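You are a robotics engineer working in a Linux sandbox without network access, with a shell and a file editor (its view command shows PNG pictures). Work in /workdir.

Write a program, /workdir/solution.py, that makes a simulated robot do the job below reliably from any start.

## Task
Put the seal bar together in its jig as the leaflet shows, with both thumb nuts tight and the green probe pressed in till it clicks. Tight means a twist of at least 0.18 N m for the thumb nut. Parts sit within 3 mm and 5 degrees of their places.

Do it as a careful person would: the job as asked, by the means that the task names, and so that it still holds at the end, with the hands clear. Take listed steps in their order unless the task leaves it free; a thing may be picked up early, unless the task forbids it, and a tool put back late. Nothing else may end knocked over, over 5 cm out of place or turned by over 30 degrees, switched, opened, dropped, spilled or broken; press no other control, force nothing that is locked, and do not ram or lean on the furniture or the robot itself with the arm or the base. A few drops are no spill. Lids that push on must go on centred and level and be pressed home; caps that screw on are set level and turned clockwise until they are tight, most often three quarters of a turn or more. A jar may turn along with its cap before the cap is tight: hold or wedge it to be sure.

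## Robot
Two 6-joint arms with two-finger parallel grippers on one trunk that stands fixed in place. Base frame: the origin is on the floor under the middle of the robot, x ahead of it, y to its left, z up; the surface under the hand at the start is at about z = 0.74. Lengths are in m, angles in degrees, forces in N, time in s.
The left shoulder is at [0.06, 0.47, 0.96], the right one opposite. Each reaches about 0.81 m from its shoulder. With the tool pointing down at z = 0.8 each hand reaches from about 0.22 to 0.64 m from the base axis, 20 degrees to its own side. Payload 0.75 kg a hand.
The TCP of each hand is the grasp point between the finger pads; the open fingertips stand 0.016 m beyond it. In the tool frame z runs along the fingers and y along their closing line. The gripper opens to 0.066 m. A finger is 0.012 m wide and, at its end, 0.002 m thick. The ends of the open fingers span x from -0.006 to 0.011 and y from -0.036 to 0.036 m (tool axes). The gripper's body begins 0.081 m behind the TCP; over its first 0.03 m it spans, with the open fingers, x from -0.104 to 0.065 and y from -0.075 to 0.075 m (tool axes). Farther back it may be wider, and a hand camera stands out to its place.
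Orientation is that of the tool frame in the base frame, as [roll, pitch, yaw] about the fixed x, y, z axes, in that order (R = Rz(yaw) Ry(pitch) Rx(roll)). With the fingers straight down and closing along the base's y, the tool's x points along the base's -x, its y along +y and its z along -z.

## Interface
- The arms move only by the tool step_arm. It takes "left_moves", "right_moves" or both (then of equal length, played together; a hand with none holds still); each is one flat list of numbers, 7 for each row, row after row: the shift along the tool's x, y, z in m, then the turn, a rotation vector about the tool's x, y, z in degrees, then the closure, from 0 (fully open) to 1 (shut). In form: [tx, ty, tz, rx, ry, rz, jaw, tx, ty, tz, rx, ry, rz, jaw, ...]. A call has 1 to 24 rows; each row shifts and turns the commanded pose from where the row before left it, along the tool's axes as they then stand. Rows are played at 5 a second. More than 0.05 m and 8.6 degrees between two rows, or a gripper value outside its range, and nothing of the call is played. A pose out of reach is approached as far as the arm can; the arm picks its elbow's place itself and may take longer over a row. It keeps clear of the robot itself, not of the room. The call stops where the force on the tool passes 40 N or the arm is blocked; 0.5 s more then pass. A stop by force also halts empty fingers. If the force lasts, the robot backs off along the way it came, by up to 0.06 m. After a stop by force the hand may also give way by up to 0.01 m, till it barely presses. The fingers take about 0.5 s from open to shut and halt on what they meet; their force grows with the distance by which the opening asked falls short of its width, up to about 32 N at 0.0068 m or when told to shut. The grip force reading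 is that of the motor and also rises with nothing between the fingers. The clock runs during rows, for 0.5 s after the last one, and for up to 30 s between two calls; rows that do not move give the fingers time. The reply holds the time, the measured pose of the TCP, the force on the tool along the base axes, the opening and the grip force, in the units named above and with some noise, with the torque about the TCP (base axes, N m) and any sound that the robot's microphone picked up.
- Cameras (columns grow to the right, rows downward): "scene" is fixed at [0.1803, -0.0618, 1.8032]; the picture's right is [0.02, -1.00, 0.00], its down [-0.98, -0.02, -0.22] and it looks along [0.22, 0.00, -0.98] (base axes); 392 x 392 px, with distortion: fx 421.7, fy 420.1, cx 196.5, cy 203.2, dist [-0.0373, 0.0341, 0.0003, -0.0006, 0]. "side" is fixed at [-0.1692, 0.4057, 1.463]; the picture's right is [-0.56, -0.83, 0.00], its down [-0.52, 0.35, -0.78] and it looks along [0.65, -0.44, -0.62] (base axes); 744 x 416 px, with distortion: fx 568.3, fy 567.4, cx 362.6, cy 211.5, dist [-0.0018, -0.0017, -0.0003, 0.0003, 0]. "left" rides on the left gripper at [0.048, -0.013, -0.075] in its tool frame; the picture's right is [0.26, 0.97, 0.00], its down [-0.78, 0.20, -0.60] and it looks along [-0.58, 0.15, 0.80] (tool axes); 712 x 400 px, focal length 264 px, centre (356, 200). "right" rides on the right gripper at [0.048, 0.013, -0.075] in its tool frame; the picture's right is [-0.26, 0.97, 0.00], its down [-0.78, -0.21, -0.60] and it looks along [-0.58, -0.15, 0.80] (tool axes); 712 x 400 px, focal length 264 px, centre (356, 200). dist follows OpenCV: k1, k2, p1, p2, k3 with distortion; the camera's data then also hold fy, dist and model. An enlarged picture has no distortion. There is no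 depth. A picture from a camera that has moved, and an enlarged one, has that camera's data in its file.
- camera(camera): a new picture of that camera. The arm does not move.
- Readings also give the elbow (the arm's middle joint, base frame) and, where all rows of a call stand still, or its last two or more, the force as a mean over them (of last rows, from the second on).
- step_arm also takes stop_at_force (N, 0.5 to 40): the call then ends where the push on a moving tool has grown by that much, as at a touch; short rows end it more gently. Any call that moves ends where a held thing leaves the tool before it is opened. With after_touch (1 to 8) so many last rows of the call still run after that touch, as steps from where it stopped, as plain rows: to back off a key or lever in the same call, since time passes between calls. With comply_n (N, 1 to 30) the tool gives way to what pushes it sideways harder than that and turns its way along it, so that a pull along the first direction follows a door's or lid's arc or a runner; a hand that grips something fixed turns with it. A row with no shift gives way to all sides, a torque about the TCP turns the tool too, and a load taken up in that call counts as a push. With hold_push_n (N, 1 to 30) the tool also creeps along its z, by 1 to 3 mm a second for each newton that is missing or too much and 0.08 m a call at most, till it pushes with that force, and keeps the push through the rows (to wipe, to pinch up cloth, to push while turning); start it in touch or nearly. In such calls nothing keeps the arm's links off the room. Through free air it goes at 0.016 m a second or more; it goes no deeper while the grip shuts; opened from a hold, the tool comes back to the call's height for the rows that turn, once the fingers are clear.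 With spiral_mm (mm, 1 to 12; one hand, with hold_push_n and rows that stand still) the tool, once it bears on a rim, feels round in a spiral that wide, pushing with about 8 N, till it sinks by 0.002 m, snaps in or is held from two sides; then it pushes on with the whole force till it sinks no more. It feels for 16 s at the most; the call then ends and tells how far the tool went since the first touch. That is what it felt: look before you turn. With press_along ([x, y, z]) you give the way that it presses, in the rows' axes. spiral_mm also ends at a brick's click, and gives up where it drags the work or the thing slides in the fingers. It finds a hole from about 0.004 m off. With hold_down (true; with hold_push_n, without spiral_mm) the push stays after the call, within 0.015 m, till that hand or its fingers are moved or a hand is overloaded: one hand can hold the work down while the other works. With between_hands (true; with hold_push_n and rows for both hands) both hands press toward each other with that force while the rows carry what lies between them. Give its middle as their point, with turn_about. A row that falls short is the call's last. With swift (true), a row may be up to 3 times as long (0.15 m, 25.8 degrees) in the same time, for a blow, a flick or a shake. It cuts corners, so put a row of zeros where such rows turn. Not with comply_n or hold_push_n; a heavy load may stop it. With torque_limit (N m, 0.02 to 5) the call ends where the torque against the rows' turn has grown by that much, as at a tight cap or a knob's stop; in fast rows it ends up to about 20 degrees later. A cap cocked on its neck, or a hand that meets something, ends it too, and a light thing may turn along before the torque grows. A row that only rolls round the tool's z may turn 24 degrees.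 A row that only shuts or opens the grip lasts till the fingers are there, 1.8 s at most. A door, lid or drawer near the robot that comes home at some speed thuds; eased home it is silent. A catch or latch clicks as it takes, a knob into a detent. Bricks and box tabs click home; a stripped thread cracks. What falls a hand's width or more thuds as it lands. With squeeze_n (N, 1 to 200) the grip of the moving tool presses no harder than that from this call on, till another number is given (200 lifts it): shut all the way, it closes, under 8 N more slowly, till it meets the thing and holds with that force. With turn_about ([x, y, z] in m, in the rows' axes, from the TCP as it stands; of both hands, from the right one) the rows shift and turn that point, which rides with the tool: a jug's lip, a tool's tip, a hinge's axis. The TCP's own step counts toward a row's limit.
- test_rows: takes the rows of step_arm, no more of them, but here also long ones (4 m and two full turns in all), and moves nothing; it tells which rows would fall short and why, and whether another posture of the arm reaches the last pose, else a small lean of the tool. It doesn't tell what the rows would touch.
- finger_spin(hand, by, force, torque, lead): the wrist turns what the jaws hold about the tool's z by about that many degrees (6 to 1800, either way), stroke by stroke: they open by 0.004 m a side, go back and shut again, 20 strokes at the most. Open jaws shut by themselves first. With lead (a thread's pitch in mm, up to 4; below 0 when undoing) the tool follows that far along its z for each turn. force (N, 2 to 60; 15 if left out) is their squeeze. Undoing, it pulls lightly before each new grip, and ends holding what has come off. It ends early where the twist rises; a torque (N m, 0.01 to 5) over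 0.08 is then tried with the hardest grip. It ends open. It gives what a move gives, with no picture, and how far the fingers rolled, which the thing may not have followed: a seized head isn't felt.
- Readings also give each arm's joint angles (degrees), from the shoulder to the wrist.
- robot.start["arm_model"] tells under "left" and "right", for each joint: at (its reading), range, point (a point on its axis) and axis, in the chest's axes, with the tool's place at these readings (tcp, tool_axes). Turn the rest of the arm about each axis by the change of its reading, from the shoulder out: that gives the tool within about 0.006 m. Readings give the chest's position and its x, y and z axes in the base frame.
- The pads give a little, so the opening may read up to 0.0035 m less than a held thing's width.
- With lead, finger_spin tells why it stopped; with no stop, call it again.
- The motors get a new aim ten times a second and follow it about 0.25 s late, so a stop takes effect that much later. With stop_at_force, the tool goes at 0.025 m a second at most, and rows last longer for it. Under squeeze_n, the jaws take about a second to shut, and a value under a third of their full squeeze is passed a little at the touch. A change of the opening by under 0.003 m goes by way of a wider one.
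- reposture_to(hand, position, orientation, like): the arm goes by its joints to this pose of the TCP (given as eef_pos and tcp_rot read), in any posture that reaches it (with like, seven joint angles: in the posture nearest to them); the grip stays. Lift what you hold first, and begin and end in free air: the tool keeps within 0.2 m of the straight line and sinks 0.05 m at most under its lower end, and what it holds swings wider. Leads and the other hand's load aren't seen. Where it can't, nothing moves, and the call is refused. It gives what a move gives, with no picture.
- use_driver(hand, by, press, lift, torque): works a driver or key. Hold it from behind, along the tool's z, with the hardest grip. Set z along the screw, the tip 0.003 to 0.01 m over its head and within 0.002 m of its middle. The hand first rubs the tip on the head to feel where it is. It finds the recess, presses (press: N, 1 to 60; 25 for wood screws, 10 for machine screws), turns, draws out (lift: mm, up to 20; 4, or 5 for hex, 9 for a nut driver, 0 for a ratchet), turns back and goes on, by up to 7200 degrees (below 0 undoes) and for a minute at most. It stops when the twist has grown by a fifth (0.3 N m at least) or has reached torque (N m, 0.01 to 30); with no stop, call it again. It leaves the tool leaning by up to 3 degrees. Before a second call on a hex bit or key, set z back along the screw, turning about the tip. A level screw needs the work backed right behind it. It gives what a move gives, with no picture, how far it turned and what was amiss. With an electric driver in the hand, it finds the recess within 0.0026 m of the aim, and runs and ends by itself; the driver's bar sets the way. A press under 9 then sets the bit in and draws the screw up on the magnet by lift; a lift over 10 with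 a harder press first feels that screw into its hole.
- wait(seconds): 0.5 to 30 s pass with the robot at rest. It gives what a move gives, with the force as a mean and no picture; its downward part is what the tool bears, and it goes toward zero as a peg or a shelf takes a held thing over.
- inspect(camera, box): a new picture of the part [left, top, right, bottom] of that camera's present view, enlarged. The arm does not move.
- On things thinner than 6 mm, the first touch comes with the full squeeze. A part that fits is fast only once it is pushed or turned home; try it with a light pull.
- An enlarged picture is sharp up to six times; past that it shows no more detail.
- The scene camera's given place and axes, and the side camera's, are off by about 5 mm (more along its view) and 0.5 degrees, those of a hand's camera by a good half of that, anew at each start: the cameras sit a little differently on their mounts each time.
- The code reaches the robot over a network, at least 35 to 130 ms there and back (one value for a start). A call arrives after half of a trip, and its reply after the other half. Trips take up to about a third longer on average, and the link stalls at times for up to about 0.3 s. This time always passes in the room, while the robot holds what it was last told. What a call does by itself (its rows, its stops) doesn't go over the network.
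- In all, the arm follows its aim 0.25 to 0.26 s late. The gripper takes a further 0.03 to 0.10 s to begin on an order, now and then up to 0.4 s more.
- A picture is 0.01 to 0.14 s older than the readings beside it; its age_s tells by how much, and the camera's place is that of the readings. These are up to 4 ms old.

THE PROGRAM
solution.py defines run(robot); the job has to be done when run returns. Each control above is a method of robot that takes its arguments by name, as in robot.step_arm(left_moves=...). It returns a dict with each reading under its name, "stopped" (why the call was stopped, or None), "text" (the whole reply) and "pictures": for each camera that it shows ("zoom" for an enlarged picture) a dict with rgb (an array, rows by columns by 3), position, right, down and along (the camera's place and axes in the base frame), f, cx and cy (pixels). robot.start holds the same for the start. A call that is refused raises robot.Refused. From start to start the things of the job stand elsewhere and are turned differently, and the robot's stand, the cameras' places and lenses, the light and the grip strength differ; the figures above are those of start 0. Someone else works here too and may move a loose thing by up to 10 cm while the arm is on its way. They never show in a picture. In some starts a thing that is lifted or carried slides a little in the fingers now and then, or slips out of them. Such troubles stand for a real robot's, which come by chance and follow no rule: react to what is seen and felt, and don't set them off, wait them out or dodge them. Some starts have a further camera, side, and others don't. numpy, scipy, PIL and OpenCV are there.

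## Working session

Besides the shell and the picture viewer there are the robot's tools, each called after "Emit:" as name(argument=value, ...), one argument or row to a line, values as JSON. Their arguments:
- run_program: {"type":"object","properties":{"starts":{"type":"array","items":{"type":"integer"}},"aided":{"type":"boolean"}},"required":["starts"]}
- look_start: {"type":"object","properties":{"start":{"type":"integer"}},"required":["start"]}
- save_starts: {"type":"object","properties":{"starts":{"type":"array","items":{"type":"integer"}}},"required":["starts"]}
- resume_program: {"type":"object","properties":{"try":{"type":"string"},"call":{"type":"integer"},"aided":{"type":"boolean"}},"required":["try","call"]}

Start 0 reads:
clock: 0.0
left_eef_pos: [0.4374, 0.2399, 0.9845]
left_tcp_rot: [179.3, -1.1, 179.9]
left_contact_force: [-0.6, 0.1, 0.7]
left_moment: [0.0, -0.06, 0.02]
left_finger_gap: 0.066
left_finger_force: 0.0
left_joint angles: [31.4, 18.1, 0.0, 80.1, 0.0, 83.1, 31.2]
left_elbow: [0.1903, 0.3928, 1.2289]
right_eef_pos: [0.3253, -0.1369, 1.0099]
right_tcp_rot: [-179.0, -0.8, -179.7]
right_contact_force: [0.6, 0.1, -0.4]
right_moment: [-0.01, -0.02, 0.02]
right_finger_gap: 0.0658
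right_finger_force: 0.1
right_joint angles: [51.5, 14.2, 0.0, 80.8, 0.0, 86.2, 51.1]
right_elbow: [0.1432, -0.3675, 1.234]
chest position: [-0.0001, -0.0, 0.9599]
chest axes: [[1.0, 0.0, 0.0], [0.0, 1.0, 0.0], [0.0, 0.0, 1.0]]
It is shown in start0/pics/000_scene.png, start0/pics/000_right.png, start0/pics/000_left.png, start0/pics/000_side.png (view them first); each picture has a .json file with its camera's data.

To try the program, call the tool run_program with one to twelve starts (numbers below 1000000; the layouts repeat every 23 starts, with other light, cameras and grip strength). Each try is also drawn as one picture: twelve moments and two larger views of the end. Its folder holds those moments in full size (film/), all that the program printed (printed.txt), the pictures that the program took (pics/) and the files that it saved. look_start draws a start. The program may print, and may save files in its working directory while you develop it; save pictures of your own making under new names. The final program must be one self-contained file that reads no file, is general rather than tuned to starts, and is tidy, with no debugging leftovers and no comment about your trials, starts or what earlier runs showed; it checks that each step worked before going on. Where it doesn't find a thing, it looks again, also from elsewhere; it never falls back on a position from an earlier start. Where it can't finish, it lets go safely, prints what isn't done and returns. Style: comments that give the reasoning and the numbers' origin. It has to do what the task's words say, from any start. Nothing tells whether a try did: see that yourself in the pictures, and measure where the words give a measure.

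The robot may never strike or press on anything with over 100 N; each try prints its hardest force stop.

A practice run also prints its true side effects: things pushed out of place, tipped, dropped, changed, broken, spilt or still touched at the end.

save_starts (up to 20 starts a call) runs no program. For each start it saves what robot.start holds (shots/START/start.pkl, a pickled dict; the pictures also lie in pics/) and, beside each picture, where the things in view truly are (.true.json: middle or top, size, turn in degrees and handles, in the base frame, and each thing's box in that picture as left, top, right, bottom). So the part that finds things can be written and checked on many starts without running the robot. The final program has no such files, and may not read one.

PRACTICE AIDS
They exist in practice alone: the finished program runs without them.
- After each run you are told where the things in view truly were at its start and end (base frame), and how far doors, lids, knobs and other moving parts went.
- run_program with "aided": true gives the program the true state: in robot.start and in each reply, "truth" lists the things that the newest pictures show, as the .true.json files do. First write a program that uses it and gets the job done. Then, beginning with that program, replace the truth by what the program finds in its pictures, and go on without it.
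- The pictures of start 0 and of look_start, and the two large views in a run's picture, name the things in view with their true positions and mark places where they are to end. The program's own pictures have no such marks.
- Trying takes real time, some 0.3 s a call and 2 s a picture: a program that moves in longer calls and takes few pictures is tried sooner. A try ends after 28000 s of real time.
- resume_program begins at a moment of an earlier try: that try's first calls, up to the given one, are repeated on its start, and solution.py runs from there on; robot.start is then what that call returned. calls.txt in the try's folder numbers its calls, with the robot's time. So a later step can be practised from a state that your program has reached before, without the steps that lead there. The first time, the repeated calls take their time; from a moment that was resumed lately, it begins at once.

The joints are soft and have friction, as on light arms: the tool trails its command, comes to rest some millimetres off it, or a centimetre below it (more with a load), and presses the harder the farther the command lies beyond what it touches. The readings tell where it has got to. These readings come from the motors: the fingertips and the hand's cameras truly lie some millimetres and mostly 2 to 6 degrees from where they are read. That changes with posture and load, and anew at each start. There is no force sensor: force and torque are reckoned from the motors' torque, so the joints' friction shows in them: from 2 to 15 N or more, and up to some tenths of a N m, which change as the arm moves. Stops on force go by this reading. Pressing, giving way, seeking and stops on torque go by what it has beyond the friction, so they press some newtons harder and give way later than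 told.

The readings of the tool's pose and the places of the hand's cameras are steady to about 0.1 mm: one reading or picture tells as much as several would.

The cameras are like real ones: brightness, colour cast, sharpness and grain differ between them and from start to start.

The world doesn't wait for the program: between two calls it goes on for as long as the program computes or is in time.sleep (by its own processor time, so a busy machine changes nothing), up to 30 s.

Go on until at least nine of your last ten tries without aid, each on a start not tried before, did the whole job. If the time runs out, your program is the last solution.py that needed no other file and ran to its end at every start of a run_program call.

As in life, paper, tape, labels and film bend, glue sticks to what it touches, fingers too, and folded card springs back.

```bash
cd /workdir; ls -laR . | head -50; for f in start0/pics/*.json; do echo $f; cat $f; echo; done; nproc; python3 --version
```

```text
.:
total 16
drwxr-xr-x  4 agent agent 4096 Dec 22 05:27 .
drwxr-xr-x 22 root  root  4096 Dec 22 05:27 ..
drwxr-xr-x  2 agent agent 4096 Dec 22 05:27 pics
drwxr-xr-x  3 agent agent 4096 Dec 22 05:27 start0

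./pics:
total 8
drwxr-xr-x 2 agent agent 4096 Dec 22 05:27 .
drwxr-xr-x 4 agent agent 4096 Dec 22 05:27 ..

./start0:
total 12
drwxr-xr-x 3 agent agent 4096 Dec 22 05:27 .
drwxr-xr-x 4 agent agent 4096 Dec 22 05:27 ..
drwxr-xr-x 2 agent agent 4096 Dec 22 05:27 pics

./start0/pics:
total 1312
drwxr-xr-x 2 agent agent   4096 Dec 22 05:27 .
drwxr-xr-x 3 agent agent   4096 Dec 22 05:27 ..
-rw-r--r-- 1 agent agent    197 Jan  1  1970 000_left.json
-rw-r--r-- 1 agent agent 342780 Jan  1  1970 000_left.png
-rw-r--r-- 1 agent agent    201 Jan  1  1970 000_right.json
-rw-r--r-- 1 agent agent 345415 Jan  1  1970 000_right.png
-rw-r--r-- 1 agent agent    278 Jan  1  1970 000_scene.json
-rw-r--r-- 1 agent agent 202581 Jan  1  1970 000_scene.png
-rw-r--r-- 1 agent agent    278 Jan  1  1970 000_side.json
-rw-r--r-- 1 agent agent 421331 Jan  1  1970 000_side.png
start0/pics/000_left.json
{"position": [0.3909, 0.2266, 1.0589], "right": [-0.2557, 0.9666, 0.0175], "down": [0.787, 0.1976, 0.5843], "along": [0.5613, 0.1632, -0.8114], "f": 264.1, "cx": 356.0, "cy": 200.0, "age_s": 0.049}
start0/pics/000_right.json
{"position": [0.2781, -0.1219, 1.0844], "right": [0.2483, 0.9685, -0.0194], "down": [0.7855, -0.1896, 0.5891], "along": [0.5669, -0.1615, -0.8078], "f": 264.1, "cx": 356.0, "cy": 200.0, "age_s": 0.041}
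start0/pics/000_scene.json
{"position": [0.1803, -0.0618, 1.8032], "right": [0.0198, -0.9998, 0.0], "down": [-0.9756, -0.0194, -0.2187], "along": [0.2187, 0.0043, -0.9758], "f": 421.7, "cx": 196.5, "cy": 203.2, "fy": 420.1, "dist": [-0.0373, 0.0341, 0.0003, -0.0006, 0], "model": "radial", "age_s": 0.102}
start0/pics/000_side.json
{"position": [-0.1692, 0.4057, 1.463], "right": [-0.5616, -0.8274, 0.0], "down": [-0.5171, 0.3509, -0.7807], "along": [0.646, -0.4384, -0.6249], "f": 568.3, "cx": 362.6, "cy": 211.5, "fy": 567.4, "dist": [-0.0018, -0.0017, -0.0003, 0.0003, 0], "model": "radial", "age_s": 0.109}
2
Python 3.13.15
```

View /workdir/start0/pics/000_scene.png

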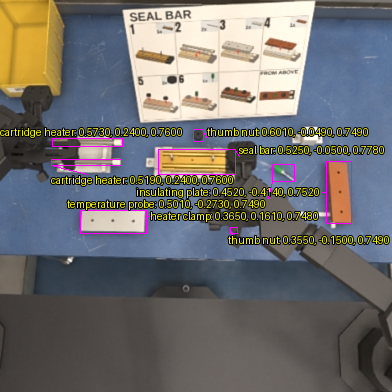

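View /workdir/start0/pics/000_right.png

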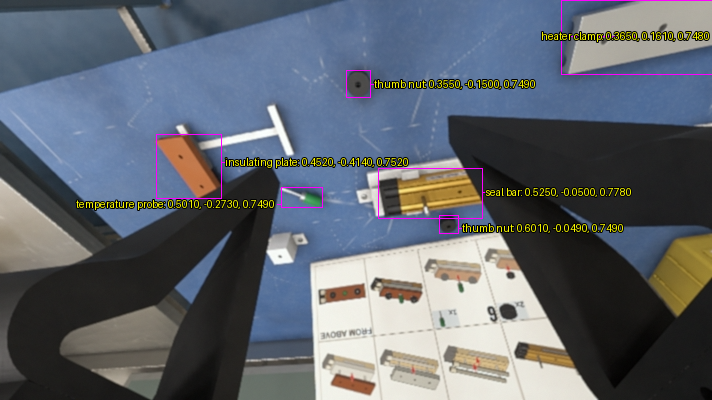

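View /workdir/start0/pics/000_left.png

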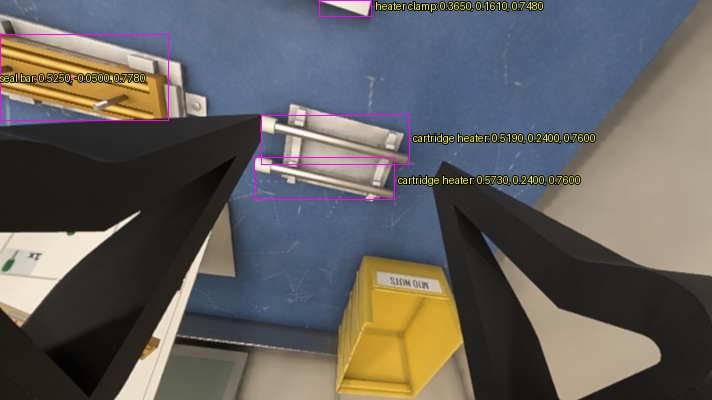

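View /workdir/start0/pics/000_side.png

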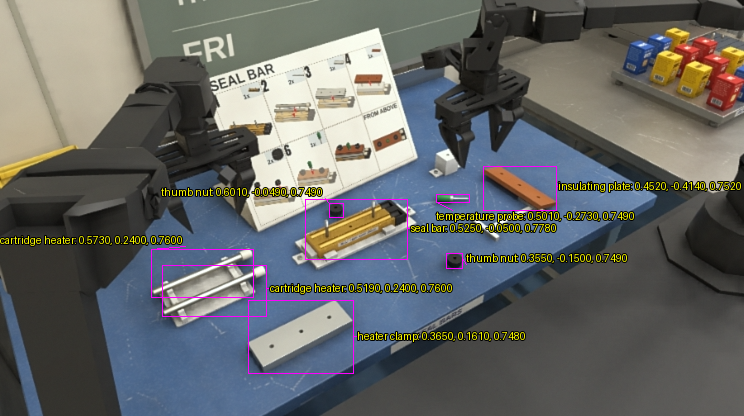

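Emit:
save_starts(
  starts=[0,1,2,3,4,5,6,7,8,9,10,11,12,13,14,15,16,17,18,19],
)

```text
shots/0: start.pkl, pics/000_scene.true.json, pics/000_right.true.json, pics/000_left.true.json, pics/000_side.true.json
shots/1: start.pkl, pics/000_scene.true.json, pics/000_right.true.json, pics/000_left.true.json, pics/000_side.true.json
shots/2: start.pkl, pics/000_scene.true.json, pics/000_right.true.json, pics/000_left.true.json, pics/000_side.true.json
shots/3: start.pkl, pics/000_scene.true.json, pics/000_right.true.json, pics/000_left.true.json, pics/000_side.true.json
shots/4: start.pkl, pics/000_scene.true.json, pics/000_right.true.json, pics/000_left.true.json, pics/000_side.true.json
shots/5: start.pkl, pics/000_scene.true.json, pics/000_right.true.json, pics/000_left.true.json, pics/000_side.true.json
shots/6: start.pkl, pics/000_scene.true.json, pics/000_right.true.json, pics/000_left.true.json, pics/000_side.true.json
shots/7: start.pkl, pics/000_scene.true.json, pics/000_right.true.json, pics/000_left.true.json, pics/000_side.true.json
shots/8: start.pkl, pics/000_scene.true.json, pics/000_right.true.json, pics/000_left.true.json, pics/000_side.true.json
shots/9: start.pkl, pics/000_scene.true.json, pics/000_right.true.json, pics/000_left.true.json, pics/000_side.true.json
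shots/10: start.pkl, pics/000_scene.true.json, pics/000_right.true.json, pics/000_left.true.json, pics/000_side.true.json
shots/11: start.pkl, pics/000_scene.true.json, pics/000_right.true.json, pics/000_left.true.json, pics/000_side.true.json
shots/12: start.pkl, pics/000_scene.true.json, pics/000_right.true.json, pics/000_left.true.json, pics/000_side.true.json
shots/13: start.pkl, pics/000_scene.true.json, pics/000_right.true.json, pics/000_left.true.json, pics/000_side.true.json
shots/14: start.pkl, pics/000_scene.true.json, pics/000_right.true.json, pics/000_left.true.json, pics/000_side.true.json
shots/15: start.pkl, pics/000_scene.true.json, pics/000_right.true.json, pics/000_left.true.json, pics/000_side.true.json
shots/16: start.pkl, pics/000_scene.true.json, pics/000_right.true.json, pics/000_left.true.json, pics/000_side.true.json
shots/17: start.pkl, pics/000_scene.true.json, pics/000_right.true.json, pics/000_left.true.json, pics/000_side.true.json
shots/18: start.pkl, pics/000_scene.true.json, pics/000_right.true.json, pics/000_left.true.json, pics/000_side.true.json
shots/19: start.pkl, pics/000_scene.true.json, pics/000_right.true.json, pics/000_left.true.json, pics/000_side.true.json
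```

```bash
cd /workdir; cat > solution.py <<'EOF'
import numpy as np
from PIL import Image
def run(robot):
    print({k:(v if k not in('pictures',) else list(v)) for k,v in robot.start.items()})
    for i,(cam,box) in enumerate([('scene',[120,0,320,130]),('scene',[125,10,225,70]),('scene',[215,5,315,65]),('scene',[125,60,225,125]),('scene',[215,55,315,120]),
        ('scene',[140,125,260,195]),('side',[200,30,420,230]),('side',[285,185,420,275]),('side',[420,140,570,275]),('side',[140,240,360,380])]):
        r=robot.inspect(camera=cam,box=box)
        print(r['text'])
        p=r['pictures']['zoom']
        print({k:(v if k!='rgb' else v.shape) for k,v in p.items()})
EOF
```

```text
(no output)
```

Emit:
run_program(
  starts=[0],
  aided=true,
)

```text
start 0: the program ran to its end; ended at 1 s after 10 calls; force stops 0; side effects: none; picture: runs/002_start0/film.png
truly, at the start (base frame, m): cartridge heater middle [0.519, 0.24, 0.76], turned -90.0 degrees; cartridge heater middle [0.573, 0.24, 0.76], turned -90.0 degrees; heater clamp middle [0.365, 0.161, 0.748], turned 90.0 degrees; insulating plate middle [0.452, -0.414, 0.752], turned 1.0 degrees; thumb nut middle [0.601, -0.049, 0.749], turned 179.0 degrees; thumb nut middle [0.355, -0.15, 0.749], turned 122.0 degrees; temperature probe middle [0.501, -0.273, 0.749], turned 144.0 degrees; seal bar middle [0.525, -0.05, 0.778], turned -90.0 degrees
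truly, at the end (base frame, m): cartridge heater middle [0.519, 0.24, 0.76], turned -90.0 degrees; cartridge heater middle [0.573, 0.24, 0.76], turned -90.0 degrees; heater clamp middle [0.365, 0.161, 0.748], turned 90.0 degrees; insulating plate middle [0.452, -0.414, 0.752], turned 1.0 degrees; thumb nut middle [0.601, -0.049, 0.749], turned 179.0 degrees; thumb nut middle [0.355, -0.15, 0.749], turned 122.0 degrees; temperature probe middle [0.501, -0.273, 0.749], turned 144.0 degrees; seal bar middle [0.525, -0.05, 0.778], turned -90.0 degrees
.0, 'cy': 803.0, 'age_s': 0.063, 'rgb': (392, 392, 3)}
3.88 times; it has an f, cx and cy of its own
{'position': array([ 0.1803, -0.0618,  1.8032]), 'right': array([ 0.0198, -0.9998,  0.    ]), 'down': array([-0.9756, -0.0194, -0.2187]), 'along': array([ 0.2187,  0.0043, -0.9758]), 'f': 1635.9, 'cx': -72.2, 'cy': 800.3, 'age_s': 0.086, 'rgb': (392, 392, 3)}
3.90 times; it has an f, cx and cy of its own
{'position': array([ 0.1803, -0.0618,  1.8032]), 'right': array([ 0.0198, -0.9998,  0.    ]), 'down': array([-0.9756, -0.0194, -0.2187]), 'along': array([ 0.2187,  0.0043, -0.9758]), 'f': 1645.5, 'cx': 280.0, 'cy': 631.1, 'age_s': 0.11, 'rgb': (392, 392, 3)}
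3.89 times; it has an f, cx and cy of its own
{'position': array([ 0.1803, -0.0618,  1.8032]), 'right': array([ 0.0198, -0.9998,  0.    ]), 'down': array([-0.9756, -0.0194, -0.2187]), 'along': array([ 0.2187,  0.0043, -0.9758]), 'f': 1638.7, 'cx': -72.1, 'cy': 649.5, 'age_s': 0.067, 'rgb': (392, 392, 3)}
3.26 times; it has an f, cx and cy of its own
{'position': array([ 0.1803, -0.0618,  1.8032]), 'right': array([ 0.0198, -0.9998,  0.    ]), 'down': array([-0.9756, -0.0194, -0.2187]), 'along': array([ 0.2187,  0.0043, -0.9758]), 'f': 1374.7, 'cx': 184.3, 'cy': 337.6, 'age_s': 0.08, 'rgb': (392, 392, 3)}
2.08 times; it has an f, cx and cy of its own
{'position': array([-0.1692,  0.4057,  1.463 ]), 'right': array([-0.5616, -0.8274,  0.    ]), 'down': array([-0.5171,  0.3509, -0.7807]), 'along': array([ 0.646 , -0.4384, -0.6249]), 'f': 1182.3, 'cx': 481.3, 'cy': 378.2, 'age_s': 0.12, 'rgb': (417, 744, 3)}
4.62 times; it has an f, cx and cy of its own
{'position': array([-0.1692,  0.4057,  1.463 ]), 'right': array([-0.5616, -0.8274,  0.    ]), 'down': array([-0.5171,  0.3509, -0.7807]), 'along': array([ 0.646 , -0.4384, -0.6249]), 'f': 2627.1, 'cx': 418.6, 'cy': 122.6, 'age_s': 0.077, 'rgb': (417, 744, 3)}
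3.08 times; it has an f, cx and cy of its own
{'position': array([-0.1692,  0.4057,  1.463 ]), 'right': array([-0.5616, -0.8274,  0.    ]), 'down': array([-0.5171,  0.3509, -0.7807]), 'along': array([ 0.646 , -0.4384, -0.6249]), 'f': 1752.5, 'cx': -36.4, 'cy': 220.6, 'age_s': 0.091, 'rgb': (417, 744, 3)}
2.97 times; it has an f, cx and cy of its own
{'position': array([-0.1692,  0.4057,  1.463 ]), 'right': array([-0.5616, -0.8274,  0.    ]), 'down': array([-0.5171,  0.3509, -0.7807]), 'along': array([ 0.646 , -0.4384, -0.6249]), 'f': 1687.4, 'cx': 706.6, 'cy': -84.8, 'age_s': 0.058, 'rgb': (417, 744, 3)}
```

```bash
cd /workdir; ls -R runs | head -60; head -c 6000 runs/002_start0/printed.txt; cat shots/0/pics/000_scene.true.json
```

```text
runs:
002_start0

runs/002_start0:
calls.txt
film
film.png
pics
printed.txt
solution.py

runs/002_start0/film:
00_0s.png
01_0s.png
02_0s.png
03_0s.png
04_0s.png
05_0s.png
06_1s.png
07_1s.png
08_1s.png
09_1s.png
10_1s.png
11_1s.png

runs/002_start0/pics:
000_left.json
000_left.png
000_right.json
000_right.png
000_scene.json
000_scene.png
000_side.json
000_side.png
001_zoom.json
001_zoom.png
002_zoom.json
002_zoom.png
003_zoom.json
003_zoom.png
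004_zoom.json
004_zoom.png
005_zoom.json
005_zoom.png
006_zoom.json
006_zoom.png
007_zoom.json
007_zoom.png
008_zoom.json
008_zoom.png
009_zoom.json
009_zoom.png
010_zoom.json
010_zoom.png
{'stopped': None, 'text': 'clock: 0.0\nleft_eef_pos: [0.4374, 0.2399, 0.9845]\nleft_tcp_rot: [179.3, -1.1, 179.9]\nleft_contact_force: [-0.6, 0.1, 0.7]\nleft_moment: [0.0, -0.06, 0.02]\nleft_finger_gap: 0.066\nleft_finger_force: 0.0\nleft_joint angles: [31.4, 18.1, 0.0, 80.1, 0.0, 83.1, 31.2]\nleft_elbow: [0.1903, 0.3928, 1.2289]\nright_eef_pos: [0.3253, -0.1369, 1.0099]\nright_tcp_rot: [-179.0, -0.8, -179.7]\nright_contact_force: [0.6, 0.1, -0.4]\nright_moment: [-0.01, -0.02, 0.02]\nright_finger_gap: 0.0658\nright_finger_force: 0.1\nright_joint angles: [51.5, 14.2, 0.0, 80.8, 0.0, 86.2, 51.1]\nright_elbow: [0.1432, -0.3675, 1.234]\nchest position: [-0.0001, -0.0, 0.9599]\nchest axes: [[1.0, 0.0, 0.0], [0.0, 1.0, 0.0], [0.0, 0.0, 1.0]]', 'clock': 0.0, 'left_eef_pos': [0.4374, 0.2399, 0.9845], 'left_tcp_rot': [179.3, -1.1, 179.9], 'left_contact_force': [-0.6, 0.1, 0.7], 'left_moment': [0.0, -0.06, 0.02], 'left_finger_gap': 0.066, 'left_finger_force': 0.0, 'left_joint angles': [31.4, 18.1, 0.0, 80.1, 0.0, 83.1, 31.2], 'left_elbow': [0.1903, 0.3928, 1.2289], 'right_eef_pos': [0.3253, -0.1369, 1.0099], 'right_tcp_rot': [-179.0, -0.8, -179.7], 'right_contact_force': [0.6, 0.1, -0.4], 'right_moment': [-0.01, -0.02, 0.02], 'right_finger_gap': 0.0658, 'right_finger_force': 0.1, 'right_joint angles': [51.5, 14.2, 0.0, 80.8, 0.0, 86.2, 51.1], 'right_elbow': [0.1432, -0.3675, 1.234], 'chest position': [-0.0001, -0.0, 0.9599], 'chest axes': [[1.0, 0.0, 0.0], [0.0, 1.0, 0.0], [0.0, 0.0, 1.0]], 'truth': [{'name': 'cartridge heater', 'centre': [0.519, 0.24, 0.76], 'size': [0.182, 0.017, 0.017], 'yaw':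 -90.0, 'tilt': 11, 'foot_top_z': [0.75, 0.77]}, {'name': 'cartridge heater', 'centre': [0.573, 0.24, 0.76], 'size': [0.182, 0.017, 0.017], 'yaw': -90.0, 'tilt': 11, 'foot_top_z': [0.75, 0.77]}, {'name': 'heater clamp', 'centre': [0.365, 0.161, 0.748], 'size': [0.16, 0.054, 0.016], 'yaw': 90.0, 'tilt': 0, 'foot_top_z': [0.74, 0.756]}, {'name': 'insulating plate', 'centre': [0.452, -0.414, 0.752], 'size': [0.16, 0.054, 0.01], 'yaw': 1.0, 'tilt': 15, 'foot_top_z': [0.74, 0.763]}, {'name': 'thumb nut', 'centre': [0.601, -0.049, 0.749], 'size': [0.028, 0.028, 0.019], 'yaw': 179.0, 'tilt': 0, 'foot_top_z': [0.74, 0.759]}, {'name': 'thumb nut', 'centre': [0.355, -0.15, 0.749], 'size': [0.028, 0.028, 0.019], 'yaw': 122.0, 'tilt': 0, 'foot_top_z': [0.74, 0.759]}, {'name': 'temperature probe', 'centre': [0.501, -0.273, 0.749], 'size': [0.018, 0.018, 0.066], 'yaw': 144.0, 'tilt': 90, 'foot_top_z': [0.74, 0.758]}, {'name': 'seal bar', 'centre': [0.525, -0.05, 0.778], 'size': [0.198, 0.058, 0.059], 'yaw': -90.0, 'tilt': 0, 'foot_top_z': [0.748, 0.807]}], 'pictures': ['scene', 'right', 'left', 'side'], 'arm_model': {'left': {'at': [31.37, 18.05, 0.0, 80.13, 0.0, 83.14, 31.17], 'range': [[-175.0, 175.0], [-104.0, 70.0], [0.0, 0.0], [2.0, 178.0], [-175.0, 175.0], [-105.0, 126.0], [-175.0, 175.0]], 'point': [[0.06, 0.47, -0.048], [0.06, 0.47, 0.0], [0.06, 0.47, 0.0], [0.1877, 0.3921, 0.2668], [0.3567, 0.2891, 0.2383], [0.4413, 0.2376, 0.2241], [0.4392, 0.2388, 0.1193]], 'axis': [[0.0, 0.0, -1.0], [0.5205, 0.8538, 0.0], [0.0, 0.0, 0.0], [0.5205, 0.8538, 0.0], [-0.8451, 0.5152, 0.1424], [0.5205, 0.8538, 0.0], [0.0197, -0.012, 0.9997]], 'slides': [False, False, False, False, False, False, False], 'tcp': [0.4374, 0.24, 0.0244], 'tool_axes': [[-0.9998, 0.0025, 0.0189], [0.0027, 0.9999, 0.0119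], [-0.0189, 0.012, -0.9997]]}, 'right': {'at': [51.49, 14.25, 0.0, 80.83, 0.0, 86.23, 51.14], 'range': [[-175.0, 175.0], [-104.0, 70.0], [0.0, 0.0], [2.0, 178.0], [-175.0, 175.0], [-105.0, 126.0], [-175.0, 175.0]], 'point': [[0.06, -0.47, -0.048], [0.06, -0.47, 0.0], [0.06, -0.47, 0.0], [0.1419, -0.3671, 0.2761], [0.266, -0.2112, 0.2584], [0.328, -0.1332, 0.2495], [0.3265, -0.1351, 0.1448]], 'axis': [[0.0, 0.0, 1.0], [-0.7825, 0.6227, 0.0], [0.0, 0.0, 0.0], [-0.7825, 0.6227, 0.0], [0.6202, 0.7794, -0.0886], [-0.7825, 0.6226, -0.0001], [-0.0142, -0.018, -0.9997]], 'slides': [False, False, False, False, False, False, False], 'tcp': [0.3252, -0.1368, 0.0498], 'tool_axes': [[-0.9999, -0.0051, 0.0135], [-0.0054, 0.9998, -0.0179], [-0.0134, -0.018, -0.9997]]}}}
1.94 times; it has an f, cx and cy of its own
{'position': array([ 0.1803, -0.0618,  1.8032]), 'right': array([ 0.0198, -0.9998,  0.    ]), 'down': array([-0.9756, -0.0194, -0.2187]), 'along': array([ 0.2187,  0.0043, -0.9758]), 'f': 819.3, 'cx': 149.6, 'cy': 400.7, 'age_s': 0.116, 'rgb': (392, 392, 3)}
3.89 times; it has an f, cx and cy of its own
{'position': array([ 0.1803, -0.0618,  1.8032]), 'right': array([ 0.0198, -0.9998,  0.    ]), 'down': array([-0.9756, -0.0194, -0.2187]), 'along': array([ 0.2187,  0.0043, -0.9758]), 'f': 1641.4, 'cx': 280.0, 'cy': 803.0, 'age_s': 0.063, 'rgb': (392, 392, 3)}
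3.88 times; it has an f, cx and cy of its own
{'position': array([ 0.1803, -0.0618,  1.8032]), 'right': array([ 0.0198, -0.9998,  0.    ]), 'down': array([-0.9756, -0.0194, -0.2187]), 'along': array([ 0.2187,  0.0043, -0.9758]), 'f': 1635.9, 'cx': -72.2, 'cy': 800.3, 'age_s': 0.086, 'rgb': (392, 392, 3)}
3.90 times; it has an f, cx and cy of its own
{'position': array([ 0.1803, -0.0618,  1.8032]), 'right': array([ 0.0198, -0.9998,  0.    ]), 'down': array([-0.9756, -0.0194, -0.2187]), 'along': array([ 0.2187,  0.0043, -0.9758]), 'f': 1645.5, 'cx': 280.0, 'cy': 631.1, 'age_s': 0.11, 'rgb': (392, 392, 3)}
3.89 times; it has an f, cx and cy of its own
{'position': array([ 0.1803, -0.0618,  1.8032]), 'right': array([ 0.0198, -0.9998,  0.    ]), 'down': array([-0.9756, -0.0194, -0.2187]), 'along': array([ 0.2187,  0.0043, -0.9758]), 'f': 1638.7, 'cx': -72.1, 'cy': 649.5, 'age_s': 0.067, 'rgb': (392, 392, 3)}
3.26 times; it has an f, cx and cy of its own
{'position': array([ 0.1803, -0.0618,  1.8032]), 'right': array([ 0.0198, -0.9998,  0.    ]), 'down': array([-0.9756, -0.0194, -0.2187]), 'along': array([ 0.2187,  0.0043, -0.9758]), 'f': 1374.7, 'cx': 184.3, 'cy': 337.6, 'age_s': 0.08, 'rgb': {"time_s": 0.0, "things": [{"name": "cartridge heater", "centre": [0.519, 0.24, 0.76], "size": [0.182, 0.017, 0.017], "yaw": -90.0, "tilt": 11, "foot_top_z": [0.75, 0.77], "box": [51, 159, 121, 165]}, {"name": "cartridge heater", "centre": [0.573, 0.24, 0.76], "size": [0.182, 0.017, 0.017], "yaw": -90.0, "tilt": 11, "foot_top_z": [0.75, 0.77], "box": [52, 138, 122, 146]}, {"name": "heater clamp", "centre": [0.365, 0.161, 0.748], "size": [0.16, 0.054, 0.016], "yaw": 90.0, "tilt": 0, "foot_top_z": [0.74, 0.756], "box": [80, 210, 146, 233]}, {"name": "insulating plate", "centre": [0.452, -0.414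, 0.752], "size": [0.16, 0.054, 0.01], "yaw": 1.0, "tilt": 15, "foot_top_z": [0.74, 0.763], "box": [326, 161, 351, 223]}, {"name": "thumb nut", "centre": [0.601, -0.049, 0.749], "size": [0.028, 0.028, 0.019], "yaw": 179.0, "tilt": 0, "foot_top_z": [0.74, 0.759], "box": [193, 129, 203, 141]}, {"name": "thumb nut", "centre": [0.355, -0.15, 0.749], "size": [0.028, 0.028, 0.019], "yaw": 122.0, "tilt": 0, "foot_top_z": [0.74, 0.759], "box": [230, 227, 237, 233]}, {"name": "temperature probe", "centre": [0.501, -0.273, 0.749], "size": [0.018, 0.018, 0.066], "yaw": 144.0, "tilt": 90, "foot_top_z": [0.74, 0.758], "box": [272, 164, 294, 181]}, {"name": "seal bar", "centre": [0.525, -0.05, 0.778], "size": [0.198, 0.058, 0.059], "yaw": -90.0, "tilt": 0, "foot_top_z": [0.748, 0.807], "box": [158, 149, 235, 174]}]}
```

```bash
cd /workdir; mkdir -p v; python3 -c "
from PIL import Image
p='runs/002_start0/pics/'
im=Image.new('RGB',(1568,1100))
for i,k in enumerate([2,3,4,5]):
    a=Image.open(p+'%03d_zoom.png'%k).resize((784,784),Image.LANCZOS).crop((0,117,784,667))
    im.paste(a,((i%2)*784,(i//2)*550))
im.save('v/leaf.png')
im=Image.new('RGB',(1488,834))
for i,k in enumerate([7,8,9,10]):
    a=Image.open(p+'%03d_zoom.png'%k)
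    im.paste(a,((i%2)*744,(i//2)*417))
im.save('v/side.png')
"
```

```text
(no output)
```

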